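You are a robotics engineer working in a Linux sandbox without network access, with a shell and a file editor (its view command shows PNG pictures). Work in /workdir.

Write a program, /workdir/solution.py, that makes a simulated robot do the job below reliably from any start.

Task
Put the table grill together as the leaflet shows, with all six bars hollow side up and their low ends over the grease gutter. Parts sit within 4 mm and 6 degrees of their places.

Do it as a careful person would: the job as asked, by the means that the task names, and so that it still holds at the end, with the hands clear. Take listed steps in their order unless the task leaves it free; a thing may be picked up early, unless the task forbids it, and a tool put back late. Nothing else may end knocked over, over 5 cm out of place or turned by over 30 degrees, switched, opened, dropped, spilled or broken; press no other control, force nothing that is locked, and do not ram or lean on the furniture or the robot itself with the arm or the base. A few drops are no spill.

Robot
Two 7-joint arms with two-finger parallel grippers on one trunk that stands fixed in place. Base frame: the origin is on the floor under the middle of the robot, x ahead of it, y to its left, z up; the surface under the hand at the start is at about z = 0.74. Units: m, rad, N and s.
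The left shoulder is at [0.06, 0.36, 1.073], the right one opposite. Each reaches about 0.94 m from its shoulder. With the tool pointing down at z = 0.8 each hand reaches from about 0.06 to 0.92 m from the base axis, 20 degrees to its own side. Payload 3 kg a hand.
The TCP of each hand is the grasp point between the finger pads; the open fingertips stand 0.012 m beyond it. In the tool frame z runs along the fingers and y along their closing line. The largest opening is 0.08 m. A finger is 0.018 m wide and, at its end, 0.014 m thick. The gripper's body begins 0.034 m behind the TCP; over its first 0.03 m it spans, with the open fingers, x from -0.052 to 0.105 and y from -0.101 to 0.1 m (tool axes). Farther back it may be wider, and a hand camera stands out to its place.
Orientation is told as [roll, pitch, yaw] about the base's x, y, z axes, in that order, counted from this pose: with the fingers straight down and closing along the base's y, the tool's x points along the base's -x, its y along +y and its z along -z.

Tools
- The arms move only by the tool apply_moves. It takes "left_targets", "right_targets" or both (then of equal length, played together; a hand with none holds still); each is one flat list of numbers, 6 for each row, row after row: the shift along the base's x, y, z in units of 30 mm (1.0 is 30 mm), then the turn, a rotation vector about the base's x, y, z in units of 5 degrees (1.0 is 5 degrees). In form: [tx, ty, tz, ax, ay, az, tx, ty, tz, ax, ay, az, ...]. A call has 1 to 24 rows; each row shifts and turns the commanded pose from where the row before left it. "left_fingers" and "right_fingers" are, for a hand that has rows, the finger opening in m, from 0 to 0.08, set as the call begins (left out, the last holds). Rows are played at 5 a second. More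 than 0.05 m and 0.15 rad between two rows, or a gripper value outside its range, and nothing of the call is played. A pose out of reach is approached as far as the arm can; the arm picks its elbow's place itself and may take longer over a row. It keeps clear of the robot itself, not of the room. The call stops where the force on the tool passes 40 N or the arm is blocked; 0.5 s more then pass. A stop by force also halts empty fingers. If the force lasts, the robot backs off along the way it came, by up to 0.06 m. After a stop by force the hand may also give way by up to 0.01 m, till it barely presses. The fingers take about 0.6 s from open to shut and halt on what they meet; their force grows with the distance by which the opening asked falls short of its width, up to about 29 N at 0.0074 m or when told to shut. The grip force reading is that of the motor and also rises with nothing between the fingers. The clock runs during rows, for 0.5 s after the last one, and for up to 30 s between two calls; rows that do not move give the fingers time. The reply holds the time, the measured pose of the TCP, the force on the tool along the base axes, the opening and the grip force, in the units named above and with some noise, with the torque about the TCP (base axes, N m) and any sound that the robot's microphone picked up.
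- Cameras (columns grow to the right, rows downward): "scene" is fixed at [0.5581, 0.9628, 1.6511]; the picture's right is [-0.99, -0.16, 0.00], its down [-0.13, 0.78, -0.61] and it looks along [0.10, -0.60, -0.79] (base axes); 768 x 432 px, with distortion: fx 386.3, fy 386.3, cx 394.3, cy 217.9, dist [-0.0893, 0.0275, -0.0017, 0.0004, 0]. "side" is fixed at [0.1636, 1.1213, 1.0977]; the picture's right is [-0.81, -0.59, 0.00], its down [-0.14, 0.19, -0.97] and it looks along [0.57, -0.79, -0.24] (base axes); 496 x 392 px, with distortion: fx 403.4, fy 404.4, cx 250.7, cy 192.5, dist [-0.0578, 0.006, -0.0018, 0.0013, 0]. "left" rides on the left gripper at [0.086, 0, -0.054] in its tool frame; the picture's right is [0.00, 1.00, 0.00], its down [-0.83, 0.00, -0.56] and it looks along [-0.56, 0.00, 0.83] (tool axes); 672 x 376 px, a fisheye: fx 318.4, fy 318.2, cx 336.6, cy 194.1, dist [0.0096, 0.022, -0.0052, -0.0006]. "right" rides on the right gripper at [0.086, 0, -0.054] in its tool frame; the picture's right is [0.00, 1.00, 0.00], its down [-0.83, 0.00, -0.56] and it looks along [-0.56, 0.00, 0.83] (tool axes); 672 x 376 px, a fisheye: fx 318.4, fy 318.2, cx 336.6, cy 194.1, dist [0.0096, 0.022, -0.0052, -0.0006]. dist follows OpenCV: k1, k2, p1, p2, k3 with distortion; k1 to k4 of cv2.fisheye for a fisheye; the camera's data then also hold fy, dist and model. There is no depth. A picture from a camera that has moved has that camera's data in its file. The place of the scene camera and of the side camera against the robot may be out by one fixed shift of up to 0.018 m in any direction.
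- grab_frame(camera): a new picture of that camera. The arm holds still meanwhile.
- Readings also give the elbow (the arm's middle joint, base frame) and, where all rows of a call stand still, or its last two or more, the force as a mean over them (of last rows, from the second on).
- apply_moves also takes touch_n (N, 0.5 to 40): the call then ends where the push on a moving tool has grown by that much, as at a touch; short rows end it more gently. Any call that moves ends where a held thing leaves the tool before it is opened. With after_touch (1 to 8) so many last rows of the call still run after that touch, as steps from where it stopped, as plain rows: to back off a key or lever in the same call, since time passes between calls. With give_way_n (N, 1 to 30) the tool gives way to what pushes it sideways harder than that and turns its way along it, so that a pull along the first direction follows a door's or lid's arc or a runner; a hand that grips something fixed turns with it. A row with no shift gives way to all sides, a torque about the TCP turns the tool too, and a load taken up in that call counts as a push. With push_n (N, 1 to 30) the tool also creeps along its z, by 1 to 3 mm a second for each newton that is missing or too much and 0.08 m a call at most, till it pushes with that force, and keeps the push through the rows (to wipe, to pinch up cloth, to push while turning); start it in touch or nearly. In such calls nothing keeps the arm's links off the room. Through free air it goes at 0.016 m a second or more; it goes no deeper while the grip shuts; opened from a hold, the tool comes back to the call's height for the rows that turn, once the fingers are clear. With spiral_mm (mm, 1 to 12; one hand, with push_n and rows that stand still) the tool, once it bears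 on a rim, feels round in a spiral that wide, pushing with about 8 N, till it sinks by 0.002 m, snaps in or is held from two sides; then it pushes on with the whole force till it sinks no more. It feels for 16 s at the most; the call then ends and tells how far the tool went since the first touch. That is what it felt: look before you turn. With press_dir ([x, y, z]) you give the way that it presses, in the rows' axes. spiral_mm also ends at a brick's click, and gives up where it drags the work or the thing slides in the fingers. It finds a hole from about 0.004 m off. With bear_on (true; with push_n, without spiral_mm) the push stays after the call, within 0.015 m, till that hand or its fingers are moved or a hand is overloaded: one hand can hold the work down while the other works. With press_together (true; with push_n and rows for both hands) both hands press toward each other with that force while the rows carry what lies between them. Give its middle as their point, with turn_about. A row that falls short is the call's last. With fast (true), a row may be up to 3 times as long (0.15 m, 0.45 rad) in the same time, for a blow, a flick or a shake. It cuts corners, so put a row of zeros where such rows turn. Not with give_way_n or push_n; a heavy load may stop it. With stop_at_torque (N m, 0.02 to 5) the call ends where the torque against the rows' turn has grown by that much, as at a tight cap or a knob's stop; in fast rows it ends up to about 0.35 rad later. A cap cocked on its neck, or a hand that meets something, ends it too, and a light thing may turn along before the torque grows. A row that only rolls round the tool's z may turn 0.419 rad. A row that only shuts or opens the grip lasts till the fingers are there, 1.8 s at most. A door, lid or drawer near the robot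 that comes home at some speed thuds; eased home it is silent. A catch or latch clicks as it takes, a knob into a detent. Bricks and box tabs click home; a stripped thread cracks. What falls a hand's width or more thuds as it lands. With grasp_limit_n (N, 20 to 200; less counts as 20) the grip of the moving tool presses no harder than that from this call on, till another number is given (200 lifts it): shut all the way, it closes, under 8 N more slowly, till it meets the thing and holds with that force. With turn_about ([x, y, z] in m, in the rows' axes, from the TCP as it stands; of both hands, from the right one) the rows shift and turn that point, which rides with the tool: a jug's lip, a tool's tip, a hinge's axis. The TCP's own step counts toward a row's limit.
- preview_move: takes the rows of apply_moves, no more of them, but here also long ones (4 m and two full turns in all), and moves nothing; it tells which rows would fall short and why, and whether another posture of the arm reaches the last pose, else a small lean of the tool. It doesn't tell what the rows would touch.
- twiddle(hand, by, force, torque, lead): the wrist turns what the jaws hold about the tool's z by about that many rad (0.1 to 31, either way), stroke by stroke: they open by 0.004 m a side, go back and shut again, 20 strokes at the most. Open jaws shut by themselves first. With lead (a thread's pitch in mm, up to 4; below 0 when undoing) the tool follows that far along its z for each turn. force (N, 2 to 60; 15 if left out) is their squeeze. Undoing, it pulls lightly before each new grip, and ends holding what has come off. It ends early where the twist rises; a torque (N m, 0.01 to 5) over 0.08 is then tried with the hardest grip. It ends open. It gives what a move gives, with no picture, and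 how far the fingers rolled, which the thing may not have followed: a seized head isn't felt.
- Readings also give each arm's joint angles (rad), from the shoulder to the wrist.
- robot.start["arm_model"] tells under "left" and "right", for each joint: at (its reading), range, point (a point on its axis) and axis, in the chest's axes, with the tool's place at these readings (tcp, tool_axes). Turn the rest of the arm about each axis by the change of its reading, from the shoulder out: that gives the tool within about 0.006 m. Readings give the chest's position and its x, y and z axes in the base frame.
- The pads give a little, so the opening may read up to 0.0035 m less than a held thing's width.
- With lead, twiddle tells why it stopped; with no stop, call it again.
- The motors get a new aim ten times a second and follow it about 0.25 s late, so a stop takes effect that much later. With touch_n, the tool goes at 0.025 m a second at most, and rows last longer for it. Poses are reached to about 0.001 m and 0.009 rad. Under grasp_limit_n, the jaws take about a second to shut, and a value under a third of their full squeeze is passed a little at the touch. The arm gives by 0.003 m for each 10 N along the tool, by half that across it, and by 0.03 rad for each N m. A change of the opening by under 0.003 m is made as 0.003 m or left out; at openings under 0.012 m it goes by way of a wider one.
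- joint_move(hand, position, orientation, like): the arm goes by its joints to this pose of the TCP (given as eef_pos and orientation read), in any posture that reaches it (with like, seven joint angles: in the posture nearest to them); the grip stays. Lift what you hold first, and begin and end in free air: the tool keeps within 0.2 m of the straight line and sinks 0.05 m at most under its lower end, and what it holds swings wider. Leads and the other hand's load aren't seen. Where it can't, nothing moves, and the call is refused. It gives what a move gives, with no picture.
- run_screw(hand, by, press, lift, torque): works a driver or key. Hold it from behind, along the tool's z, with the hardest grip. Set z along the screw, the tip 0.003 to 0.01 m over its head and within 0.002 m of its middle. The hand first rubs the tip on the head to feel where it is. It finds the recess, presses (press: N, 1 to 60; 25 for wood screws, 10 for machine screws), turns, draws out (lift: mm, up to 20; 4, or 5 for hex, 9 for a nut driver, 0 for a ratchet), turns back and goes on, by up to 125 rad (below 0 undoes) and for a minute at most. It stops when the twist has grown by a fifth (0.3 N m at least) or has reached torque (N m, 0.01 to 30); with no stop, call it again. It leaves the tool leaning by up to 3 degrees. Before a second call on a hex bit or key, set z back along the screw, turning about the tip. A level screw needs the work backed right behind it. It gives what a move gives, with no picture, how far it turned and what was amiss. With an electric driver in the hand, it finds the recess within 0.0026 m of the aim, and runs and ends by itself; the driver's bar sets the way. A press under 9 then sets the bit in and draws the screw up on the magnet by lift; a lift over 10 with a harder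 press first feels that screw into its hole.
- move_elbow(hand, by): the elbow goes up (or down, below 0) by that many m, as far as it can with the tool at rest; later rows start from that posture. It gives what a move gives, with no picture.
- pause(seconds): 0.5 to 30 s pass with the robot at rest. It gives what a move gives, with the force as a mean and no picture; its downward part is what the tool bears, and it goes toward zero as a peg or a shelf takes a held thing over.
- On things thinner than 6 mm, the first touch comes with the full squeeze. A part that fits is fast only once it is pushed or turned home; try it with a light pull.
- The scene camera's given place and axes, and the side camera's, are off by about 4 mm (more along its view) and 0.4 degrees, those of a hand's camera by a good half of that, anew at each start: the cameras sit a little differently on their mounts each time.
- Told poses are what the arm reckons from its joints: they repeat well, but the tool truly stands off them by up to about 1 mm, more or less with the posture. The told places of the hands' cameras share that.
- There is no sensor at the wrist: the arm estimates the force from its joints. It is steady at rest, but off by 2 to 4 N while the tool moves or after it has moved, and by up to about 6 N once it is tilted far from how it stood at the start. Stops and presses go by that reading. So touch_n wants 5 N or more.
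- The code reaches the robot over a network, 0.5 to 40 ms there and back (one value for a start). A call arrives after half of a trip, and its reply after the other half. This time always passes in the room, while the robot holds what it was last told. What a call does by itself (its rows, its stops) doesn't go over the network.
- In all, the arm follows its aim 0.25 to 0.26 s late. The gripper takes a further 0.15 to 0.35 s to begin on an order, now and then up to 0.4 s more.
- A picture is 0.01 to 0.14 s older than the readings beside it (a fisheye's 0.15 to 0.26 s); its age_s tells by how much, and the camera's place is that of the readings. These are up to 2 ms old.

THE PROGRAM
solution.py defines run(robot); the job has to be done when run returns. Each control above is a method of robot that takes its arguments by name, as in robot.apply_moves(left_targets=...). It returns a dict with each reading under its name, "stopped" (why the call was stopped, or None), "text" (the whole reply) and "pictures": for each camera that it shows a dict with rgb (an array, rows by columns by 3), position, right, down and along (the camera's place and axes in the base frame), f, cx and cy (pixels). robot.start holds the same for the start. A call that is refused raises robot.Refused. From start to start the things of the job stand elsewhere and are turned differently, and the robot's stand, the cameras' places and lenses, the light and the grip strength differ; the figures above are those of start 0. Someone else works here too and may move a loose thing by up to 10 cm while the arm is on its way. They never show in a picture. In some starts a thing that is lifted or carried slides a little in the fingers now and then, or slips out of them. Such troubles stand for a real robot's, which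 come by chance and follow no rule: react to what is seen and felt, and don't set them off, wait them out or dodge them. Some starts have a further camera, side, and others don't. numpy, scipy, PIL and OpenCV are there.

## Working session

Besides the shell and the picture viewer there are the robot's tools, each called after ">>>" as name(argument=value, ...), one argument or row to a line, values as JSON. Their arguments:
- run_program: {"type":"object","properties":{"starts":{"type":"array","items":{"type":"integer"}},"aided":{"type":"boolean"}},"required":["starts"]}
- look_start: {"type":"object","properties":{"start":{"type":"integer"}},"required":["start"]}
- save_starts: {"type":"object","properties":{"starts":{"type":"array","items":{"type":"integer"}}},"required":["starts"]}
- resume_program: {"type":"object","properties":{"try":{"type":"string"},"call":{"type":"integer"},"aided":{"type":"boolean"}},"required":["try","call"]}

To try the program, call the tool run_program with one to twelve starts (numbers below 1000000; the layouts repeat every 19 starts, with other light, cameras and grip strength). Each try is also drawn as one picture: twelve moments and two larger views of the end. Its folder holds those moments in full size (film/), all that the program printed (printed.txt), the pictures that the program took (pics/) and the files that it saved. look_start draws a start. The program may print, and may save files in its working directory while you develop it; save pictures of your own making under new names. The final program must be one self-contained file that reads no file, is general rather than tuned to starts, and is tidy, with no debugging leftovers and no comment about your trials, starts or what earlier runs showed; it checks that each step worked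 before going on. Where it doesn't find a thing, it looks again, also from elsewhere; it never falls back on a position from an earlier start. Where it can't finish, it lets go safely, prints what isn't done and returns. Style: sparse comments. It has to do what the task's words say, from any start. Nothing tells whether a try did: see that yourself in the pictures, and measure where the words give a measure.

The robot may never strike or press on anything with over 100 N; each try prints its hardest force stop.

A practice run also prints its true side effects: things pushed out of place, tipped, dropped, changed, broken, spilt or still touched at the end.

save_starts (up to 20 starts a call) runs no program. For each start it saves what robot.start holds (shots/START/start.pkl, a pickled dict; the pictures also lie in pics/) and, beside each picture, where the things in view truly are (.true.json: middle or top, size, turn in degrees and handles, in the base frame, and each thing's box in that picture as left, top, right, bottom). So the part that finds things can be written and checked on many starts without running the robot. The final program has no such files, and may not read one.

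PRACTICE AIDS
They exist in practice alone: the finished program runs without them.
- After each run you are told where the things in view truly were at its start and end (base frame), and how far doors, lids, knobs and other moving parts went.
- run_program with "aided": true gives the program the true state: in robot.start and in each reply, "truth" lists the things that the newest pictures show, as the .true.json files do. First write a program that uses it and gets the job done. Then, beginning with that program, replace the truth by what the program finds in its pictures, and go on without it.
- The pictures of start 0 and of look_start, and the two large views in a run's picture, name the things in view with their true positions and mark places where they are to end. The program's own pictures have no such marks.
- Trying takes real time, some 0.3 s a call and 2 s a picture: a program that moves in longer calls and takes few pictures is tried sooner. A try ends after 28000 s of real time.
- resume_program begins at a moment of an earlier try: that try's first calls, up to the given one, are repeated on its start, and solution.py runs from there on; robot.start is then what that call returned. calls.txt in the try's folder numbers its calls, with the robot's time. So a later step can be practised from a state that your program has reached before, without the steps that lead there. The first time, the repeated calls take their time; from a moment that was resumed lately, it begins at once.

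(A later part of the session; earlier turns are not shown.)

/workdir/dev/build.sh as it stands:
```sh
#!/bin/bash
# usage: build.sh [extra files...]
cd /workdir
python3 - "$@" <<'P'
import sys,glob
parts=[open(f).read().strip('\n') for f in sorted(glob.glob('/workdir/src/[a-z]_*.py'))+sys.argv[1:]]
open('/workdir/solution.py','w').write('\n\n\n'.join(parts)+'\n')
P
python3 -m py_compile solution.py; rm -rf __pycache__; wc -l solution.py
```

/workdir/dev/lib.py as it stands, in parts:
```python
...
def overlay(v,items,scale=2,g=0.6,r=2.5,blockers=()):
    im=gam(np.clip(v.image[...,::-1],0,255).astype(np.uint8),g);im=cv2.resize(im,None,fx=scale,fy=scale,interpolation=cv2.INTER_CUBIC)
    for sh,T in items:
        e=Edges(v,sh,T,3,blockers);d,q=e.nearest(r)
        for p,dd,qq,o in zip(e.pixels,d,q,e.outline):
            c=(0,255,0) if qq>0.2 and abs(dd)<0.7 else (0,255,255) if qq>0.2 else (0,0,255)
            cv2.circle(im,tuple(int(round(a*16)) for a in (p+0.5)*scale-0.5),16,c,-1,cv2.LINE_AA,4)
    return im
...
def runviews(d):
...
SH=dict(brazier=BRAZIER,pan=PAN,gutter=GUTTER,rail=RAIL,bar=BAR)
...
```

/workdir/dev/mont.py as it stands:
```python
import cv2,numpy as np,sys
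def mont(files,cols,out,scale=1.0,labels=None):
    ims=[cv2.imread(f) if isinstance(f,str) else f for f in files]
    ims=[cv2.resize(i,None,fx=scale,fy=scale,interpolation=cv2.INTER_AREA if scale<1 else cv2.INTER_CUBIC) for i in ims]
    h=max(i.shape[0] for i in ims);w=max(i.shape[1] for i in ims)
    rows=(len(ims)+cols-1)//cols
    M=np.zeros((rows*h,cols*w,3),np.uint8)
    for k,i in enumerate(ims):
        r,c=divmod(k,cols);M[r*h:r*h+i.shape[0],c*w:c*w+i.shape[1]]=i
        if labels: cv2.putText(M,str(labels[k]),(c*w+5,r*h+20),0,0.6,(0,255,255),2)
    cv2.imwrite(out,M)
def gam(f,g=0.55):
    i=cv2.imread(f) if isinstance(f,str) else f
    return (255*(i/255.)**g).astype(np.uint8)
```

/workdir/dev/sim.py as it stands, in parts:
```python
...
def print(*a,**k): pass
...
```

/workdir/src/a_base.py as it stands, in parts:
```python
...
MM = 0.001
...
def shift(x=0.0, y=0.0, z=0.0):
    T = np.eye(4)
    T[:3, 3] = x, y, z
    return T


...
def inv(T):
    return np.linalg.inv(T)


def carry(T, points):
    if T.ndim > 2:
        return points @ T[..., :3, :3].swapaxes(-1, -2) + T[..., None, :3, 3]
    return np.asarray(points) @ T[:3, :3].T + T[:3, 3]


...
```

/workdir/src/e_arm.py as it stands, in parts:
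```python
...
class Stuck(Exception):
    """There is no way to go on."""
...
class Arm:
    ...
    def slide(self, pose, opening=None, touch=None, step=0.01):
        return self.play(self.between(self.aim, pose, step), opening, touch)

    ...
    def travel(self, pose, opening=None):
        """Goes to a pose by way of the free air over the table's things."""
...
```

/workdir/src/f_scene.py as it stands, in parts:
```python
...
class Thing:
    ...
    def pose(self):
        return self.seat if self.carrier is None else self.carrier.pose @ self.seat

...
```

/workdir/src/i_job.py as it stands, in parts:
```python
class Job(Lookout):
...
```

View /workdir/dev/m1.png

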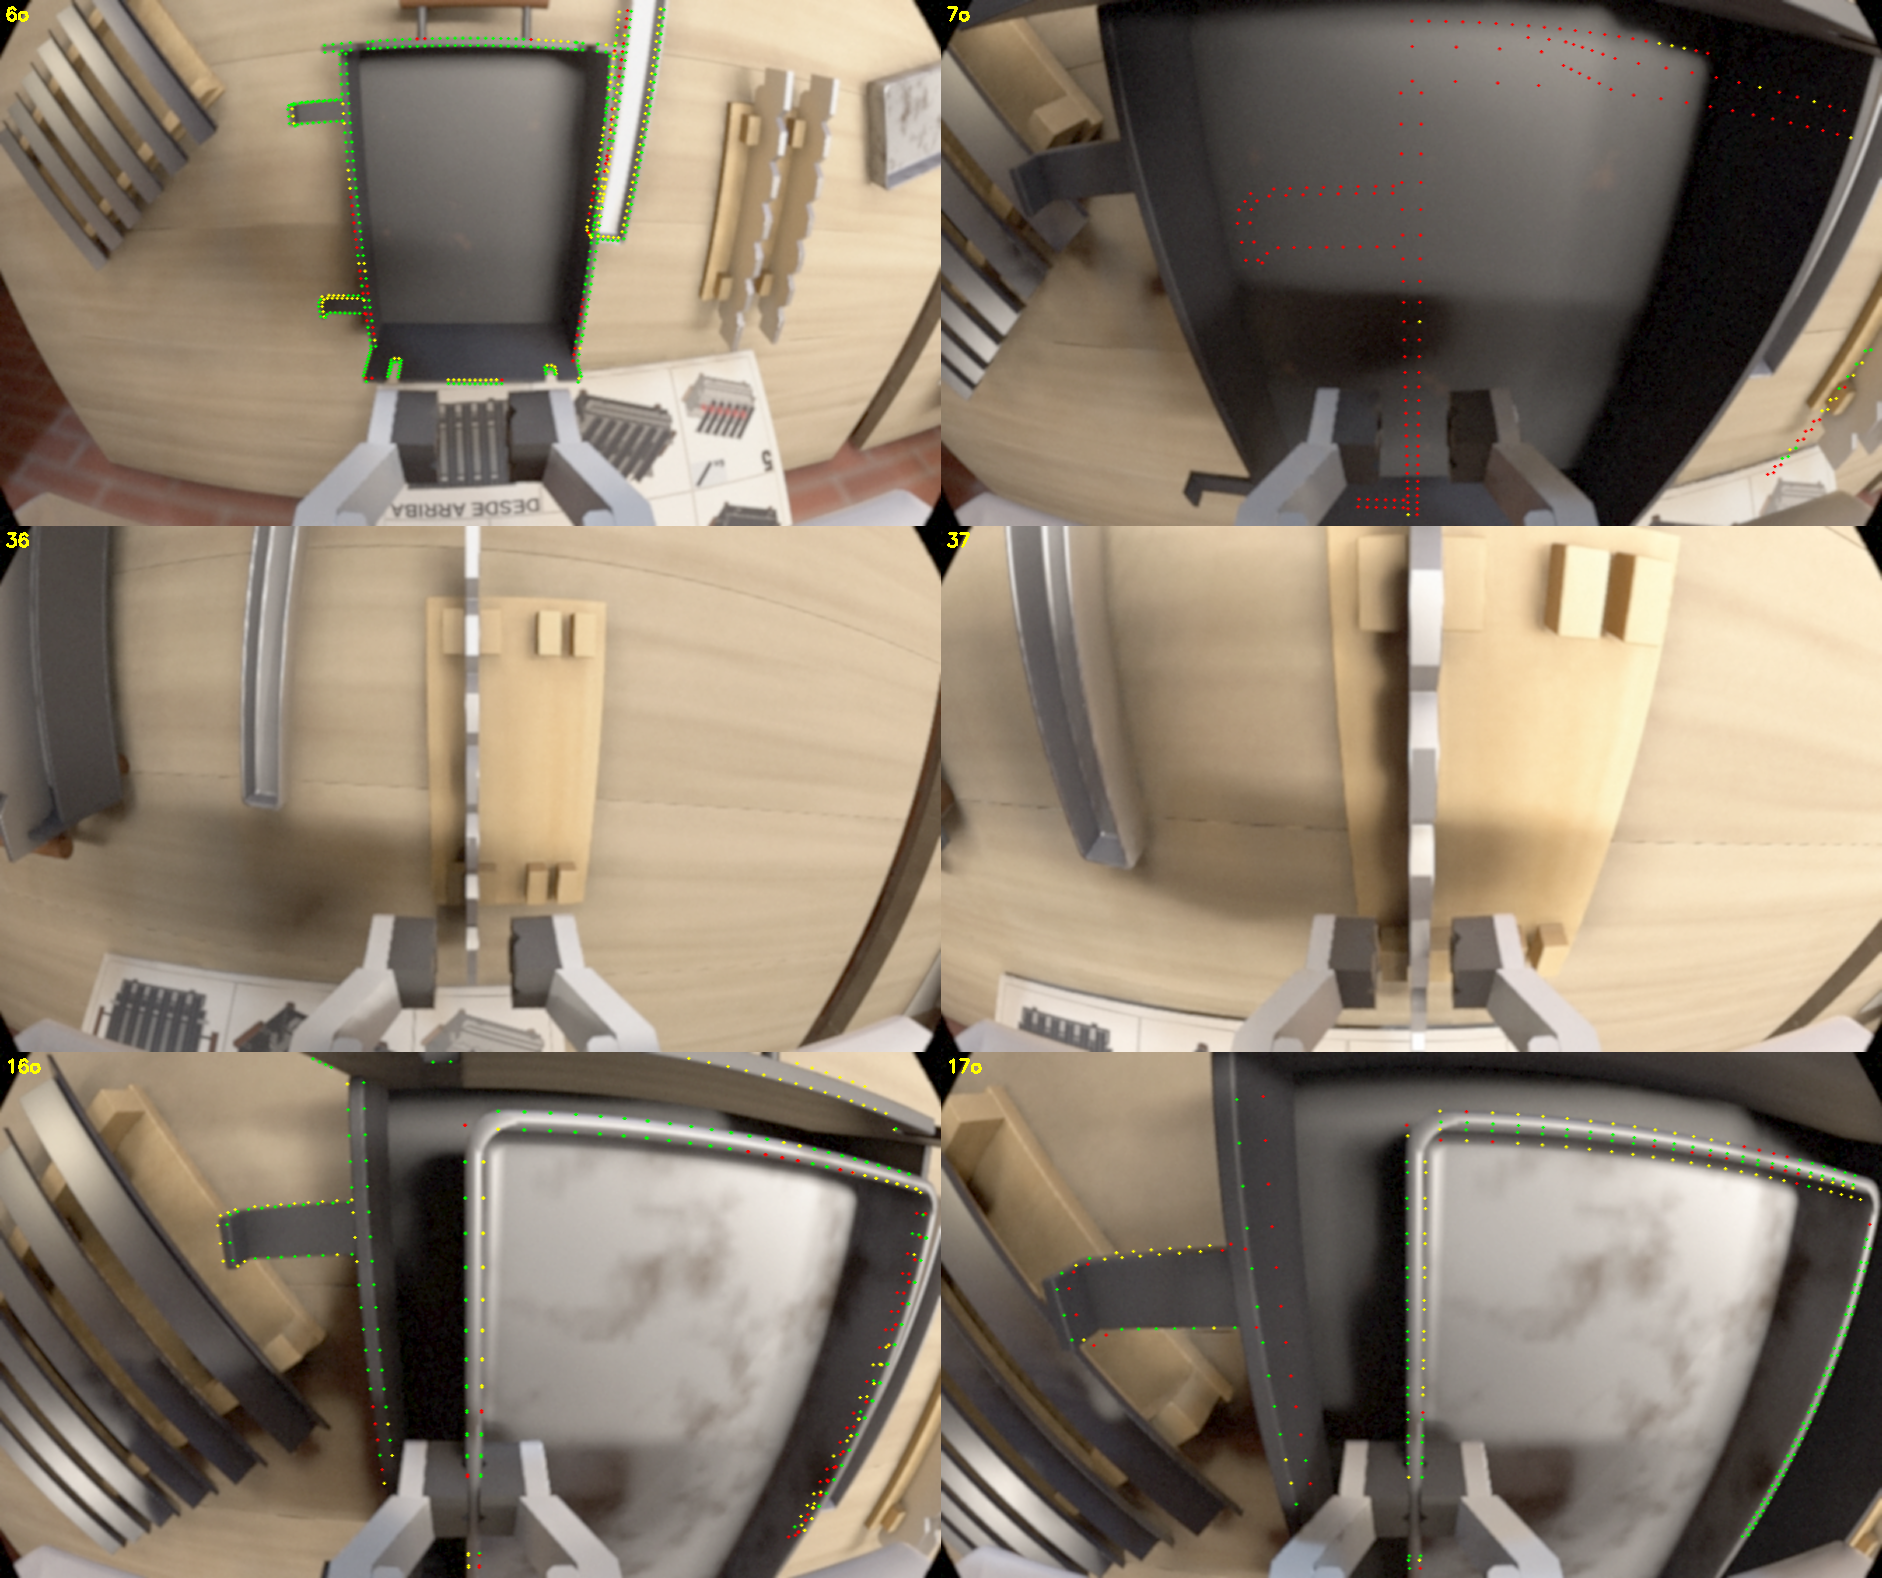

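```bash
cd /workdir; cut -c1-150 runs/013_start8/trace.txt | sed 's/ err .*//' | awk '/call 311/{f=1} f' | head -50; echo; for s in 5 6; do cut -c1-150 runs/013_start$s/trace.txt | sed 's/ err .*//' | tail -16; echo; done; grep -n "stopped" runs/013_start6/trace.txt | cut -c1-140
```

```text
pick right bar [26.1 -0.  19.3] [-179.3    0.    15.7] berth(brazier 3 [ 18.  -12.   98.4] [  3.   3. -90.]) call 311 t 559 cpu 59
       play 313 right ok None miss [ 0.8 -0.  -1.4] [ 0.  -0.1 -0. ] F [-0.4 -0.7 -0.5] w 27.3
     fit bar stand+ v [95] d [-0.4  1.3 -0.2] [0.  0.  0.4] sup 0.94 0.94 n 71
       play 316 right ok 7.0 miss [ 0.3 -0.  -1.6] [-0.   0.2 -0.1] F [1.2 0.1 1.3] w 27.3
     fit bar stand+ v [95, 96] d [-0.  -0.8  0.4] [-0.   0.  -0.1] sup 0.88 0.92 n 141
     fit bar v [95, 96] d [-0.  -0.1 -0.1] [-0.3  0.  -0. ] sup 0.86 0.90 n 191
       play 319 right ok 7.0 miss [ 0.5 -0.3 -0.2] [-0.  -0.2 -0.1] F [ 0.7 -0.8  0.4] w 27.3
       play 320 right ok None miss [ 0.3 -0.3 -0.2] [-0.  -0.2 -0.2] F [ 1.  -1.5  0.2] w 23.5
place right bar berth(brazier 3 [ 18.  -12.   98.4] [  3.   3. -90.]) call 321 t 577 cpu 60
     fit bar v [97] d [-0.1  0.8 -0.2] [0.5 0.4 0.3] sup 0.86 0.86 n 43
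     fit bar v [97] d [-0.   1.7 -1.5] [ 1.8 -0.4 -0.1] sup 0.98 0.98 n 43
     fit brazier+ v [97] d [ 4.4 -1.1 -0.8] [-0.  -0.   0.1] sup 0.92 0.92 n 497
       play 325 right ok 7.0 miss [ 0.8 -0.1 -0.1] [-0.   0.1  0.3] F [ 0.7 -0.2 -1.3] w 23.5
     fit bar v [98] d [-0.1 -0.2  0.2] [-0.2  0.1 -0.1] sup 0.93 0.93 n 44
     fit bar v [98] d [ 0.1 -0.1  0.4] [-0.1 -0.  -0.2] sup 0.93 0.93 n 44
     fit brazier+ v [97, 98] d [-0.4 -0.   0.9] [-0.  -0.  -0.1] sup 0.80 0.84 n 1004
       play 328 right ok 7.0 miss [-0.2  0.5  0.3] [ 0.1 -0.1 -0.2] F [ 1.1 -0.4 -0.6] w 23.5
     fit bar v [99] d [-1.4  0.7 -0. ] [ 0.8 -0.1 -0.1] sup 0.85 0.85 n 42
     fit bar v [99] d [-1.5  0.5 -1.7] [ 0.7 -0.9  0. ] sup 0.68 0.68 n 45
     fit brazier+ v [98, 99] d [-0.1  0.3  0.1] [-0.  -0.   0.1] sup 0.86 0.85 n 907
let_go right bar berth(brazier 3 [ 18.  -12.   98.4] [  3.   3. -90.]) call 329 t 592 cpu 61
       play 330 right ok None miss [-0.   0.4  0.2] [ 0.1 -0.  -0.1] F [ 1.2 -0.8  0.2] w 26.5
inspect right ['bar', 'bar', 'bar', 'bar', 'bar', 'bar'] call 331 t 594 cpu 61
     fit brazier+ v [100] d [ 0.7 -0.4 -0.9] [-0.  -0.   0.1] sup 0.92 0.92 n 759
     fit bar v [100] d [ 0.3 -0.2 -0.1] [ 0.  -0.   0.1] sup 0.93 0.93 n 94
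     fit bar v [100] d [ 0.5 -0.1 -0. ] [0. 0. 0.] sup 0.88 0.88 n 110
     fit bar v [100] d [ 0.3  0.  -0. ] [-0. -0.  0.] sup 0.89 0.89 n 110
     fit bar v [100] d [-0.4 -0.1 -0.1] [ 0. -0. -0.] sup 0.96 0.96 n 110
     fit bar v [100] d [-0.2  0.  -0.1] [-0.  -0.   0.1] sup 0.94 0.94 n 99
     fit bar v [100] d [-0.3 -0.  -0.1] [ 0. -0.  0.] sup 0.95 0.95 n 110
  => error bar 3 [-0.3  0.2 -0.1] [-0.   0.   0.1]
  => error bar 5 [ 1.4 -0.1 -0.2] [0. 0. 0.]
  => error bar 4 [ 1.  -0.  -0.4] [ 0. -0.  0.]
  => error bar 0 [-0.6  0.8 -0.1] [-0. -0.  0.]
  => error bar 2 [-0.1  0.2 -0.1] [ 0. -0.  0.]
  => error bar 1 [-1.   0.3 -0.2] [-0. -0. -0.]
inspect right ['rail', 'rail', 'gutter', 'bar', 'bar', 'bar', 'bar', 'bar', 'bar'] call 333 t 597 cpu 62
     fit brazier+ v [101] d [ 0.2 -0.1  0.5] [-0. -0. -0.] sup 0.90 0.90 n 755
     fit rail v [101] d [-0.   0.4 -0.1] [-0.1 -0.  -0.1] sup 0.57 0.57 n 126
     fit rail v [101] d [0.1 0.2 0.1] [ 0.3  0.  -0. ] sup 0.66 0.66 n 124
     fit gutter v [101] d [-1.2 -1.  -0.1] [-0.   0.   0.7] sup 0.92 0.92 n 88
     fit bar v [101] d [ 0.1 -0.1 -0. ] [ 0. -0.  0.] sup 0.96 0.96 n 81
     fit bar v [101] d [-0.3 -0.   0.1] [-0. -0.  0.] sup 0.87 0.87 n 110
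     fit bar v [101] d [ 0.1 -0.   0. ] [0. 0. 0.] sup 0.93 0.93 n 110
     fit bar v [101] d [-0.2  0.2 -0.2] [-0. -0.  0.] sup 0.96 0.96 n 110
     fit bar v [101] d [-0.1 -0.  -0.1] [ 0. -0.  0.] sup 0.92 0.92 n 99
     fit bar v [101] d [-0.2 -0.  -0.1] [ 0. -0.  0.] sup 0.96 0.96 n 110
     fit brazier+ v [101, 102] d [-0.2 -0.2 -0.4] [-0. -0.  0.] sup 0.88 0.84 n 1429
     fit gutter v [101, 102] d [-0.8 -0.3 -0.1] [-0.   0.  -0.1] sup 0.90 0.88 n 166
  => error rail 0 [-0.5 -0.5 -0.1] [-0.2 -0.  -0. ]

     fit pan+ v [18, 19] d [-0.9  0.4 -0.1] [ 0.  -0.   0.2] sup 0.73 0.72 n 324
       play 61 left ok 7.0 miss [-0.3 -0.4 -0.6] [ 0.1  0.  -0. ] F [ 0.5 -0.6  1.1] w 11.9
       play 62 left ok None miss [-0.2 -0.3 -0.5] [ 0.1  0.  -0.1] F [ 0.6 -0.9  1.2] w 2.9
place left coal pan berth(brazier 0 [ 0.  0. 24.] [0. 0. 0.]) call 63 t 168 cpu 27
     fit pan v [20] d [-0.1  0.2  0.3] [ 0.1 -0.2 -0. ] sup 0.67 0.67 n 88
     fit pan v [20] d [ 0.6 -0.2  0.7] [-0.3 -1.  -0.3] sup 0.70 0.70 n 88
     fit brazier+ v [20] d [-0.   0.4  0.6] [ 0.  -0.   0.1] sup 0.96 0.96 n 172
       play 67 left ok 7.0 miss [-0.2 -0.5  1. ] [-0.1 -0.1  0.4] F [ 0.9  0.7 -2.7] w 2.9
     fit pan v [21] d [ 0.6 -0.1 -0. ] [-0.4 -0.6  0. ] sup 0.64 0.64 n 89
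     fit pan v [21] d [ 0.7  0.1 -0.1] [-0.3 -0.7  0.1] sup 0.64 0.64 n 89
     fit brazier+ v [20, 21] d [ 0.1 -0.1  0.4] [0. 0. 0.] sup 0.76 0.87 n 362
       play 70 left ok 7.0 miss [-0.1 -0.8  0.6] [-0.1 -0.2 -0.1] F [ 0.3 -0.2 -1.6] w 2.9
     fit pan v [22] d [ 0. -0.  0.] [ 0.  0. -0.] sup 0.00 0.00 n 89
     fit pan v [22] d [3.5 0.2 1.2] [0.4 0.8 0.1] sup 0.01 0.01 n 86
!! Stuck the coal pan lies askew in the fingers
finish  call 71 t 190 cpu 28

     fit brazier+ v [66] d [-0.8  0.1 -0.5] [ 0.  -0.   0.1] sup 0.88 0.88 n 546
     fit gutter v [66] d [-0.6  1.7  0. ] [-0.  -0.  -0.5] sup 0.90 0.90 n 109
  => error gutter 0 [-0.6  1.7  0. ] [-0.  -0.  -0.5]
pick left bar [-24.    0.   19.5] [  0. 180.   0.] berth(brazier 1 [-54.  -12.   98.4] [ 3. -3. 90.]) call 220 t 420 cpu 33
       play 221 left ok None miss [-0.1 -0.1 -1. ] [-0.1 -0.1 -0. ] F [-2.9  2.3  1.4] w 26.7
     fit bar stand+ v [67] d [ 0.1  0.1 -0.5] [-0.  -0.  -0.1] sup 0.91 0.91 n 469
       play 224 left ok 7.0 miss [-0.1  0.2  0.6] [ 0.2 -0.1 -0. ] F [-2.3 -0.6  2.3] w 26.7
     fit bar stand+ v [67, 68] d [0.2 0.2 0.5] [-0.  -0.  -0.1] sup 0.92 0.93 n 784
     fit bar v [67, 68] d [ 0.1  0.1 -0.4] [0.1 0.2 0.1] sup 0.94 0.93 n 169
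       play 227 left ok 7.0 miss [0.3 0.1 0.1] [0.  0.1 0. ] F [-2.3 -0.5  1.5] w 26.7
       play 228 left ok None miss [0.2 0.1 0.1] [0. 0. 0.] F [-2.7 -0.1  2.2] w 23.2
place left bar berth(brazier 1 [-54.  -12.   98.4] [ 3. -3. 90.]) call 229 t 437 cpu 34
     fit bar v [69] d [ 1.7 -0.2  0.1] [-0.2  0.   0.1] sup 0.29 0.29 n 44
     fit bar v [69] d [-4.1 -0.   1.5] [ 0.1 -6.1 -0.1] sup 0.44 0.44 n 43
!! Stuck the bar lies askew in the fingers
finish  call 231 t 443 cpu 34

78:       stopped 55 stopped in row 5 (left hand): the force on the tool changed by as much as was asked; the commanded pose now lies on the
268:       stopped 206 stopped in row 5 (left hand): the force on the tool passed its limit at 40 N (the readings are from after the stop); 
```

```bash
cd /workdir; cut -c1-170 runs/013_start8/trace.txt | sed 's/ err .*//' | awk '/error rail 0 \[-0.5 -0.5/{f=1} f' | head -70; echo; sed -n 255,285p runs/013_start6/trace.txt | cut -c1-220| sed 's/ err .*//'
```

```text
  => error rail 0 [-0.5 -0.5 -0.1] [-0.2 -0.  -0. ]
  => error rail 1 [-0.5 -0.5  0.2] [ 0.1  0.  -0. ]
  => error gutter 0 [ 2.3  2.8 -0.1] [ 0.  -0.  -0.2]
  => error bar 3 [-0.4  0.2 -0.1] [-0.   0.   0.1]
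  => error bar 5 [ 1.1 -0.1 -0.1] [ 0. -0.  0.]
  => error bar 4 [ 1.1 -0.  -0.4] [ 0. -0.  0.]
  => error bar 0 [-0.5  0.6 -0.3] [-0. -0.  0.]
  => error bar 2 [-0.   0.2 -0.2] [-0.  -0.   0.1]
  => error bar 1 [-0.8  0.4 -0.3] [-0. -0.  0.]
pick left gutter [36.  12.5 19. ] [180.  -0.   0.] berth(brazier 0 [  0.  -99.5  58. ] [  0.   0. 180.]) call 337 t 603 cpu 64
       play 339 left ok None miss [-0.7 -0.2  0. ] [0.1 0.  0.1] F [-0.5 -0.1  1.1] w 11.3
     fit brazier+ v [103] d [-1.7 -1.3  0.4] [-0.  0.  0.] sup 0.90 0.90 n 556
       stopped 342 stopped in row 9 (left hand): the force on the tool changed by as much as was asked; the commanded pose now lies on the row's line, as far along as the
       play 342 left STOP 7.0 miss [-0.6 -1.2 -5.1] [ 0.1  0.3 -0.2] F [ 0.2 -1.3  2.2] w 11.1
       play 343 left ok 7.0 miss [-0.3 -0.4 -1.3] [ 0.1  0.3 -0. ] F [ 3.3 -1.8  5.4] w 11.1
     fit brazier+ v [103, 104] d [ 0.  -0.4  0.5] [-0.   0.   0.1] sup 0.75 0.41 n 778
     fit gutter v [103, 104] d [2.  0.1 0.3] [-0.1 -0.1 -0.1] sup 0.78 0.64 n 101
       play 345 left ok None miss [-1.  -0.9 -3.4] [-0.3 -0.1  0.3] F [ 3.4 -4.   9.8] w 11.1
       stopped 346 stopped in row 2 (left hand): the force on the tool changed by as much as was asked; the commanded pose now lies on the row's line, as far along as the
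       play 346 left STOP 7.0 miss [ -0.5  -1.1 -24.8] [-0.4 -0.2  0.2] F [ 1.8 -1.4  3.6] w 11.1
       stopped 347 stopped in row 2 (left hand): the force on the tool changed by as much as was asked; the commanded pose now lies on the row's line, as far along as the
       play 347 left STOP 7.0 miss [ -0.8  -1.  -25.1] [-0.3 -0.2  0.2] F [ 1.5 -0.6  3.5] w 11.1
!! Trouble the fingers did not get round the gutter
pick left gutter [36.  12.5 19. ] [180.  -0.   0.] berth(brazier 0 [  0.  -99.5  58. ] [  0.   0. 180.]) call 347 t 627 cpu 65
       play 348 left ok None miss [0.8 1.3 0.9] [ 0.6  0.4 -0.3] F [-0.7  0.   1.6] w 11.3
     fit brazier+ v [105] d [ 0.   1.  -0.8] [-0.   0.  -0.3] sup 0.74 0.74 n 572
       play 350 left ok None miss [1.  0.9 1. ] [ 0.4  0.2 -0.2] F [1.2 0.5 0.8] w 11.3
       stopped 351 stopped in row 8 (left hand): the force on the tool changed by as much as was asked; the commanded pose now lies on the row's line, as far along as the
       play 351 left STOP 7.0 miss [  0.2  -0.  -18.6] [ 0.4  0.1 -0.4] F [ 1.  -2.1  5. ] w 11.1
       stopped 352 stopped in row 4 (left hand): the force on the tool changed by as much as was asked; the commanded pose now lies on the row's line, as far along as the
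       play 352 left STOP 7.0 miss [-0.  -2.3 -4.5] [-0.2 -0.3  0.3] F [ 1.6 -2.2  5.4] w 11.1
!! Trouble the left hand met something
pick left gutter [36.  12.5 19. ] [180.  -0.   0.] berth(brazier 0 [  0.  -99.5  58. ] [  0.   0. 180.]) call 352 t 638 cpu 65
       play 353 left ok None miss [-0.6  0.4  1.7] [0.2 0.  0. ] F [0.9 0.  1.8] w 11.3
     fit brazier+ v [106] d [-0.3 -0.2 -0.1] [-0.  0. -0.] sup 0.73 0.73 n 562
       stopped 356 stopped in row 8 (left hand): the force on the tool changed by as much as was asked; the commanded pose now lies on the row's line, as far along as the
       play 356 left STOP 7.0 miss [ -1.2  -1.  -14.9] [-0.  -0.1 -0.2] F [ 0.4 -2.7  4.3] w 10.9
       stopped 357 stopped in row 3 (left hand): the force on the tool changed by as much as was asked; the commanded pose now lies on the row's line, as far along as the
       play 357 left STOP 7.0 miss [ 0.3  0.1 -5.8] [-0.2  0.  -0.4] F [ 0.6 -2.1  4.3] w 10.9
!! Trouble the left hand met something
finish  call 357 t 649 cpu 65

let_go left rail berth(brazier 0 [ 0. 60. 70.] [  0.   0. 180.]) call 195 t 384 cpu 31
       play 196 left ok None miss [ 0.1  0.  -0.1] [ 0.  -0.1 -0.1] F [-2.2 -0.3  1. ] w 18.0
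inspect left ['rail', 'rail'] call 197 t 387 cpu 31
     fit brazier+ v [60] d [-1.4  0.1 -0.1] [-0.   0.   0.1] sup 0.94 0.94 n 496
     fit rail v [60] d [-0.3 -0.3  0.1] [ 0.3 -0.   0.1] sup 0.96 0.96 n 153
     fit rail v [60] d [0.2 0.2 0. ] [-0. -0. -0.] sup 0.97 0.97 n 155
  => error rail 0 [0.3 0.3 0.1] [-0.3  0.   0.1]
  => error rail 1 [-0.3 -0.1  0.1] [-0. -0. -0.]
pick left gutter [-88.1 -12.5  18.3] [  0. 160.   0.] berth(brazier 0 [  0.  -99.5  58. ] [0. 0. 0.]) call 199 t 389 cpu 31
       play 200 left ok None miss [-0.2 -0.5 -0.1] [-0.   0.1 -0. ] F [-1.8  1.3  2.5] w 10.9
     fit gutter+ v [61] d [-2.9 -0.2 -0. ] [ 0.  -0.   0.3] sup 0.69 0.69 n 100
       play 203 left ok 7.0 miss [0.1 0.1 0.4] [-0.1  0.   0.2] F [-1.1 -0.7  1. ] w 10.9
     fit gutter+ v [61, 62] d [ 1.7 -2.7 -0.1] [ 0.   0.  -0.2] sup 0.83 0.76 n 147
       stopped 206 stopped in row 5 (left hand): the force on the tool passed its limit at 40 N (the readings are from after the stop); the commanded pose is now the measured one
       play 206 left STOP 7.0 miss [-0.7  0.2 -1.3] [-0.2  0.   0. ] F [-2.2  0.3  1.2] w 10.9
       play 207 left ok None miss [-0.1 -0.1  0. ] [0.1 0.1 0. ] F [-2.2 -0.4  1.7] w 2.8
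place left gutter berth(brazier 0 [  0.  -99.5  58. ] [0. 0. 0.]) call 208 t 401 cpu 32
     fit gutter v [63] d [-0.5 -0.4 -0.9] [-0.3 -0.  -0. ] sup 0.58 0.58 n 22
     fit gutter v [63] d [-0.4 -0.  -1.7] [0.1 0.3 0.1] sup 0.79 0.79 n 28
     fit brazier+ v [63] d [ 1.8  0.5 -0.1] [ 0. -0.  0.] sup 0.90 0.90 n 519
       play 212 left ok 7.0 miss [ 0.2  0.3 -0.5] [ 0.   0.1 -0.3] F [-2.3 -0.2  0.4] w 2.8
     fit gutter v [64] d [ 0.2 -0.3 -0.1] [-0.2  0.1 -0. ] sup 0.71 0.71 n 27
     fit gutter v [64] d [ 2.3 -0.1  3.6] [ 0.1 -2.4  0.1] sup 0.78 0.78 n 22
     fit brazier+ v [63, 64] d [-0.1 -0.2  0.4] [ 0. -0. -0.] sup 0.82 0.84 n 753
       play 215 left ok 7.0 miss [-0.1  0.4  0.2] [0.1 0.  0.2] F [-1.9 -0.7  1.4] w 2.8
     fit gutter v [65] d [ 0.2 -0.2  0.1] [-0.2  0.  -0.1] sup 0.74 0.74 n 27
     fit gutter v [65] d [ 1.  -0.7 -0.1] [-0.9 -0.1 -0.3] sup 0.71 0.71 n 27
     fit brazier+ v [64, 65] d [-0.  -0.1  0.1] [ 0.  -0.  -0.1] sup 0.75 0.61 n 339
let_go left gutter berth(brazier 0 [  0.  -99.5  58. ] [0. 0. 0.]) call 216 t 415 cpu 33
       play 217 left ok None miss [-0.   0.3  0.1] [0.  0.  0.2] F [-2.4 -1.   2. ] w 10.9
inspect left ['gutter'] call 218 t 417 cpu 33
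```

```bash
cd /workdir/dev; cat > t15.py <<'E'
from lib import *
ims=[];lab=[]
for a in sys.argv[1:]:
    r,i=a.split(':');V=runviews(r);o=i.endswith('o');i=int(i.rstrip('o'))
    items=[(SH[f['shape']],np.array(f['pose'])) for f in V.fits if f['views'][-1]==i and f['shape'] in SH] if o else []
    ims.append(overlay(V[i],items,1.2,0.6));lab.append(a)
mont(ims,2,'m1.png',1,lab)
E
OMP_NUM_THREADS=1 python3 t15.py 013_start5:21 013_start5:22 013_start6:68 013_start6:69
```

```text
(no output)
```

View /workdir/dev/m1.png

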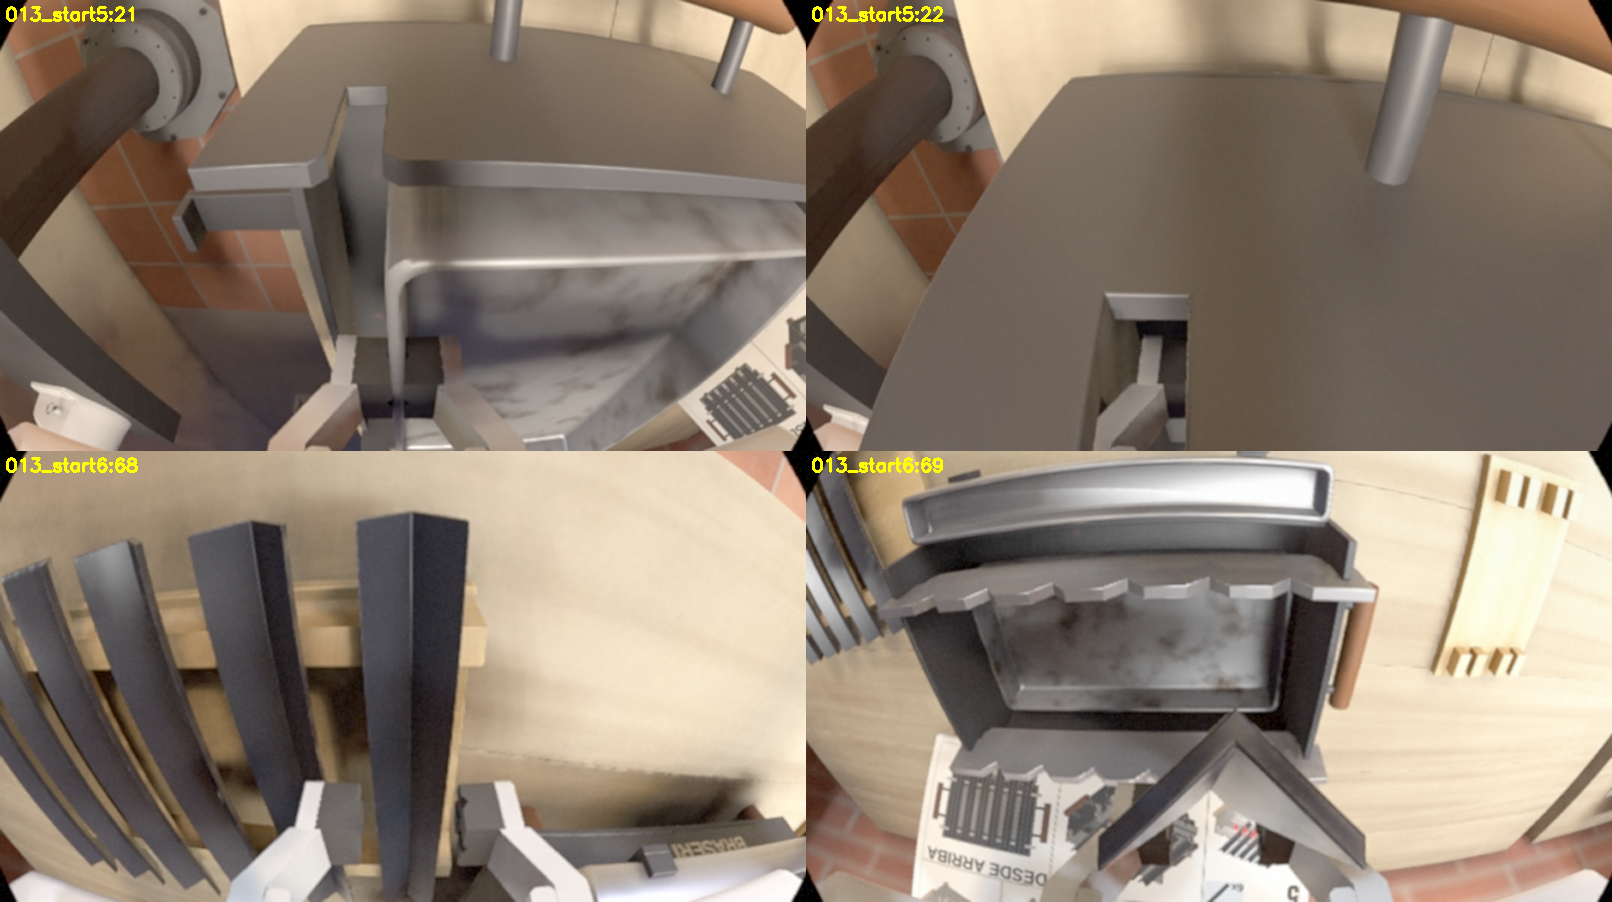

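View /workdir/runs/013_start6/film.png

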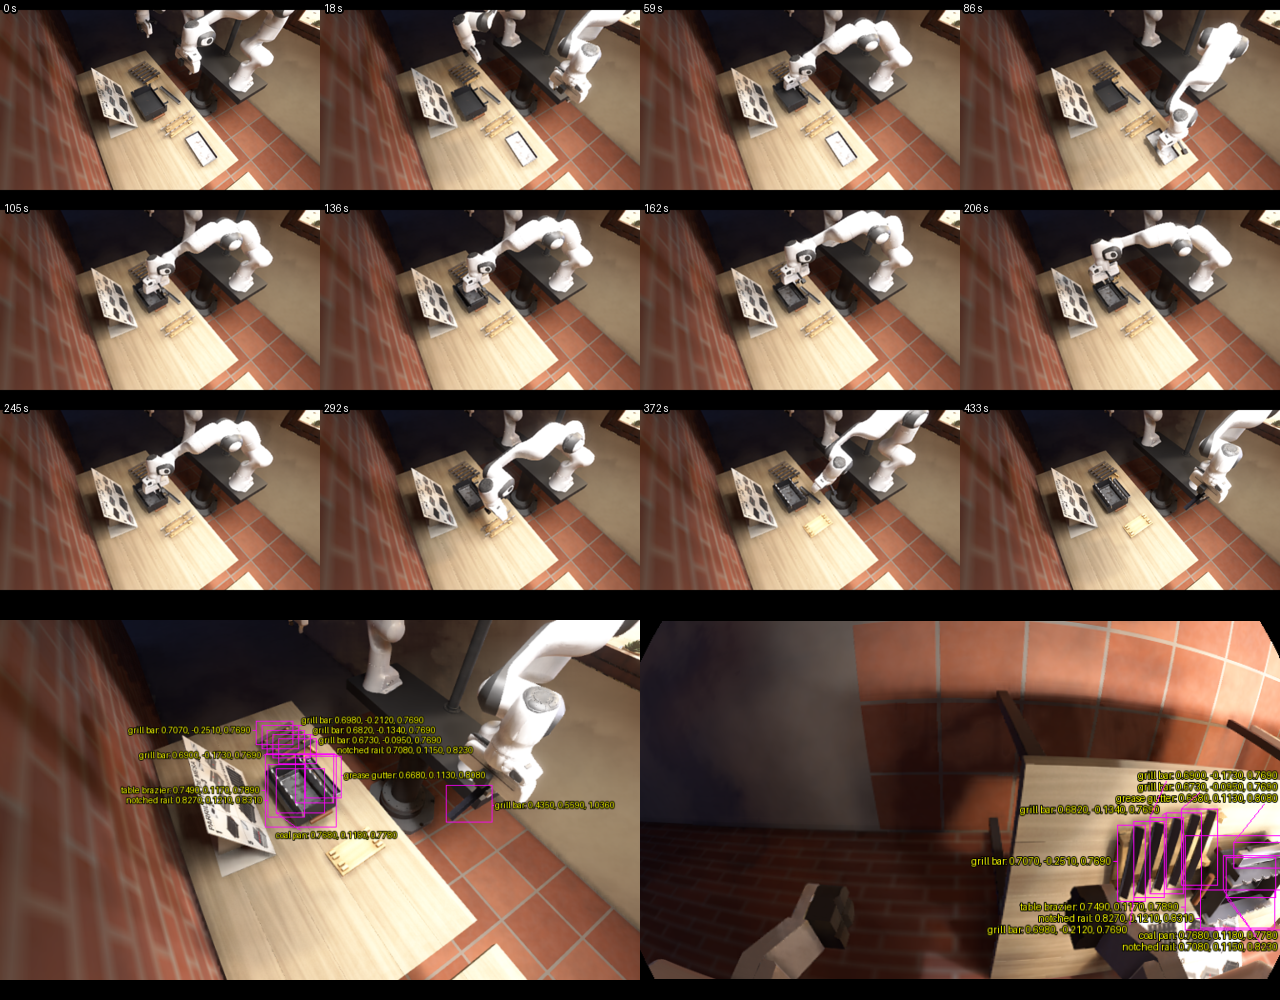

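```bash
cd /workdir; sed -n 226,236p runs/013_start6/calls.txt | cut -c1-250; ls runs/013_start6/film; cat dev/t12.py
```

```text
226 419.0 s apply_moves
227 420.6 s apply_moves
228 422.3 s apply_moves
229 425.2 s apply_moves
230 429.0 s apply_moves
231 429.0 s grab_frame
232 432.8 s apply_moves
00_0s.png
01_18s.png
02_59s.png
03_86s.png
04_105s.png
05_136s.png
06_162s.png
07_206s.png
08_245s.png
09_292s.png
10_372s.png
11_433s.png
from lib import *
# bundle adjustment: mount + brazier pose
arms=fakearms()
for run,c0 in (('011_start1',0),('011_start2',25)):
  V=runviews(run);SN=json.load(open(V.dir+'/snaps.json'))
  for name in ('left','right'):
    items=[]
    for f in V.fits:
        k=f['views'][-1]
        if f['shape']=='brazier' and len(f['views'])<=2 and V.log[k]['arm']==name and k<72:
            s=[x for x in SN if x['view']<=k][-1]
            if s['call']<c0: continue
            S=snapscene(V,s['call'],arms)
            held=[(t.shape,V[k].tool@t.seat) for t in S.parts if t.carrier in arms]
            if not any(k==i[0] for i in items): items.append((k,S.whole(S.brazier),held,np.array(f['pose'])))
    if len(items)<4: continue
    B=items[len(items)//2][3].copy();mount=V[items[0][0]].mount;m0=mount.copy()
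    for zfix in (False,True):
      if zfix: B=shift(B[0,3],B[1,3],TABLE_Z)@turn(z=yaw_of(B))
      for r in (5,4,3,2.5,2,2,2,2):
        H=np.zeros((12,12));g=np.zeros(12);res=[]
        for k,sh,held,_ in items:
            e=Edges(V[k],sh,B,r,held);d,q=e.nearest(r)
            if len(d)<20: continue
            J=np.c_[e.motion(B),-e.motion(V[k].pose)];w=q*e.weight/(1+(d/(0.45*r))**2)**2;w/=1+w.sum()/100
            H+=J.T@(J*w[:,None]);g+=J.T@(w*d);res.append(e.weight@e.matches()/e.weight.sum())
        P=np.diag(np.r_[spread(9,9,0 if zfix else 9,0,0,9),spread(9,9,9,1,1,1)]**-2.)
        x=np.linalg.solve(H+P,g);B=B@from_vector(x[:6]);mount+=x[6:]
      U=np.r_[[MM]*3,[DEG]*3]
      print(run,name,len(items),'z %.1f'%(B[2,3]/MM),'m0',(m0/U).round(2),'change',((mount-m0)/U).round(2),'sd',(np.sqrt(np.diag(np.linalg.inv(H+P)))[6:]/U).round(2),'sup %.2f'%np.mean(res))
    mount[:]=m0
```

```bash
cd /workdir; python3 dev/mkresume.py 013_start6 229; cat > exp/e1.py <<'E'
def after_restore(self):
    S=self.scene;arm=self.arms[0]
    def tell(tag):
        r=arm.robot.grab_frame(camera='left');t=[x for x in r.get('truth',[]) if x['name']=='grill bar']
        b=min(t,key=lambda x:np.linalg.norm(np.array(x['centre'])-arm.pose[:3,3]))
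        print(tag,(carry(inv(arm.pose),b['centre'])/MM).round(1),b,arm.opening,r['left_gripper_force'])
    tell('lifted')
    part=[p for p in S.parts if p.carrier is arm][0]
    arm.travel(shift(z=0.08)@arm.aim);tell('up')
    arm.travel(shift(z=0.08)@self.goal.pose@inv(part.seat));tell('over')
    raise Stuck('test')
E
dev/build.sh exp/common.py exp/trace.py exp/state.py exp/e1.py
```

```text
snapshot at call 229
1446 solution.py
```

>>> resume_program(
  try="013_start6",
  call=229,
  aided=true,
)

```text
start 6: the program ran to its end; ended at 425 s after 1 calls; force stops 1, the hardest at 40 N; side effects: grill bar is still touched; picture: runs/014_start6/film.png
truly, at the start (base frame, m): table brazier middle [0.789, 0.171, 0.789], turned -89.0 degrees; coal pan middle [0.681, 0.626, 0.754], turned -92.0 degrees; grease gutter middle [0.622, 0.167, 0.75], turned -78.0 degrees; notched rail middle [0.708, 0.441, 0.771], turned 5.0 degrees; notched rail middle [0.712, 0.391, 0.771], turned 5.0 degrees; grill bar middle [0.665, -0.055, 0.769], turned -78.0 degrees; grill bar middle [0.673, -0.095, 0.769], turned -78.0 degrees; grill bar middle [0.682, -0.134, 0.769], turned -78.0 degrees; grill bar middle [0.69, -0.173, 0.769], turned -78.0 degrees; grill bar middle [0.698, -0.212, 0.769], turned -78.0 degrees; grill bar middle [0.707, -0.251, 0.769], turned -78.0 degrees; notched block middle [0.686, -0.153, 0.754], turned -78.0 degrees; slotted block middle [0.71, 0.416, 0.752], turned -85.0 degrees
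truly, at the end (base frame, m): table brazier middle [0.749, 0.117, 0.789], turned -87.0 degrees; coal pan middle [0.768, 0.118, 0.778], turned -87.0 degrees; grease gutter middle [0.668, 0.113, 0.808], turned -88.0 degrees; notched rail middle [0.827, 0.121, 0.831], turned -87.0 degrees; notched rail middle [0.708, 0.115, 0.823], turned -87.0 degrees; grill bar middle [0.662, -0.056, 0.802], turned -78.0 degrees; grill bar middle [0.673, -0.095, 0.769], turned -78.0 degrees; grill bar middle [0.682, -0.134, 0.769], turned -78.0 degrees; grill bar middle [0.69, -0.173, 0.769], turned -78.0 degrees; grill bar middle [0.698, -0.212, 0.769], turned -78.0 degrees; grill bar middle [0.707, -0.251, 0.769], turned -78.0 degrees; notched block middle [0.686, -0.153, 0.754], turned -78.0 degrees; leaflet middle [1.033, 0.074, 0.873], turned -95.0 degrees
'lifted')
    ~~~~^^^^^^^^^^
  File "solution.py", line 1441, in tell
    print(tag,(carry(inv(arm.pose),b['centre'])/MM).round(1),b,arm.opening,r['left_gripper_force'])
                                                                           ~^^^^^^^^^^^^^^^^^^^^^^
KeyError: 'left_gripper_force'

real 296 cpu 1
```

```bash
cd /workdir; python3 dev/mkresume.py 013_start6 229; cat > exp/e1.py <<'E'
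def after_restore(self):
    S=self.scene;arm=self.arms[0]
    def tell(tag):
        r=arm.robot.grab_frame(camera='left');t=[x for x in r.get('truth',[]) if x['name']=='grill bar']
        b=min(t,key=lambda x:np.linalg.norm(np.array(x['centre'])-arm.pose[:3,3]))
        print(tag,(carry(inv(arm.pose),b['centre'])/MM).round(1),b.get('size'),arm.opening,arm.force)
    print({k:v for k,v in arm.robot.start.items() if k.startswith('left_grip')})
    tell('lifted')
    for i in range(3):
        arm.slide(shift(z=0.025)@arm.aim,step=0.005);tell('up')
    r=arm.robot.pause(seconds=3);print(r['left_gripper_force']);tell('wait')
    raise Stuck('test')
Job.finish=lambda self:None
E
dev/build.sh exp/common.py exp/trace.py exp/state.py exp/e1.py
```

```text
snapshot at call 229
1448 solution.py
```

>>> resume_program(
  try="013_start6",
  call=229,
  aided=true,
)

```text
start 6: the program ran to its end; ended at 435 s after 9 calls; force stops 0; side effects: grill bar is still touched; picture: runs/015_start6/film.png
truly, at the start (base frame, m): table brazier middle [0.789, 0.171, 0.789], turned -89.0 degrees; coal pan middle [0.681, 0.626, 0.754], turned -92.0 degrees; grease gutter middle [0.622, 0.167, 0.75], turned -78.0 degrees; notched rail middle [0.708, 0.441, 0.771], turned 5.0 degrees; notched rail middle [0.712, 0.391, 0.771], turned 5.0 degrees; grill bar middle [0.665, -0.055, 0.769], turned -78.0 degrees; grill bar middle [0.673, -0.095, 0.769], turned -78.0 degrees; grill bar middle [0.682, -0.134, 0.769], turned -78.0 degrees; grill bar middle [0.69, -0.173, 0.769], turned -78.0 degrees; grill bar middle [0.698, -0.212, 0.769], turned -78.0 degrees; grill bar middle [0.707, -0.251, 0.769], turned -78.0 degrees; notched block middle [0.686,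 -0.153, 0.754], turned -78.0 degrees; slotted block middle [0.71, 0.416, 0.752], turned -85.0 degrees
truly, at the end (base frame, m): table brazier middle [0.749, 0.117, 0.789], turned -87.0 degrees; coal pan middle [0.768, 0.118, 0.778], turned -87.0 degrees; grease gutter middle [0.668, 0.113, 0.808], turned -88.0 degrees; notched rail middle [0.827, 0.121, 0.831], turned -87.0 degrees; notched rail middle [0.708, 0.115, 0.823], turned -87.0 degrees; grill bar middle [0.656, -0.057, 0.87], turned -78.0 degrees; grill bar middle [0.673, -0.095, 0.769], turned -78.0 degrees; grill bar middle [0.682, -0.134, 0.769], turned -78.0 degrees; grill bar middle [0.69, -0.173, 0.769], turned -78.0 degrees; grill bar middle [0.698, -0.212, 0.769], turned -78.0 degrees; grill bar middle [0.707, -0.251, 0.769], turned -78.0 degrees; notched block middle [0.686, -0.153, 0.754], turned -78.0 degrees; leaflet middle [1.033, 0.074, 0.873], turned -95.0 degrees
{'left_gripper_width': 0.0236, 'left_gripper_force': 31.3}
lifted [-20.   -0.3  16.6] [0.024, 0.19, 0.016] 0.0236 [-1.8  0.8 -1.8]
up [-16.9  -0.7  21.5] [0.024, 0.19, 0.016] 0.0236 [-3.4  1.5 -2.2]
up [-13.3  -0.5  24.6] [0.024, 0.19, 0.016] 0.0236 [-4.  -0.6 -1.3]
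up [-13.9   0.   24.1] [0.024, 0.19, 0.016] 0.0236 [-3.3  0.1 -1.3]
31.0
wait [-13.9   0.   24.1] [0.024, 0.19, 0.016] 0.0236 [-3.3  0.1 -1.3]
Not finished: test.
real 17 cpu 1
```

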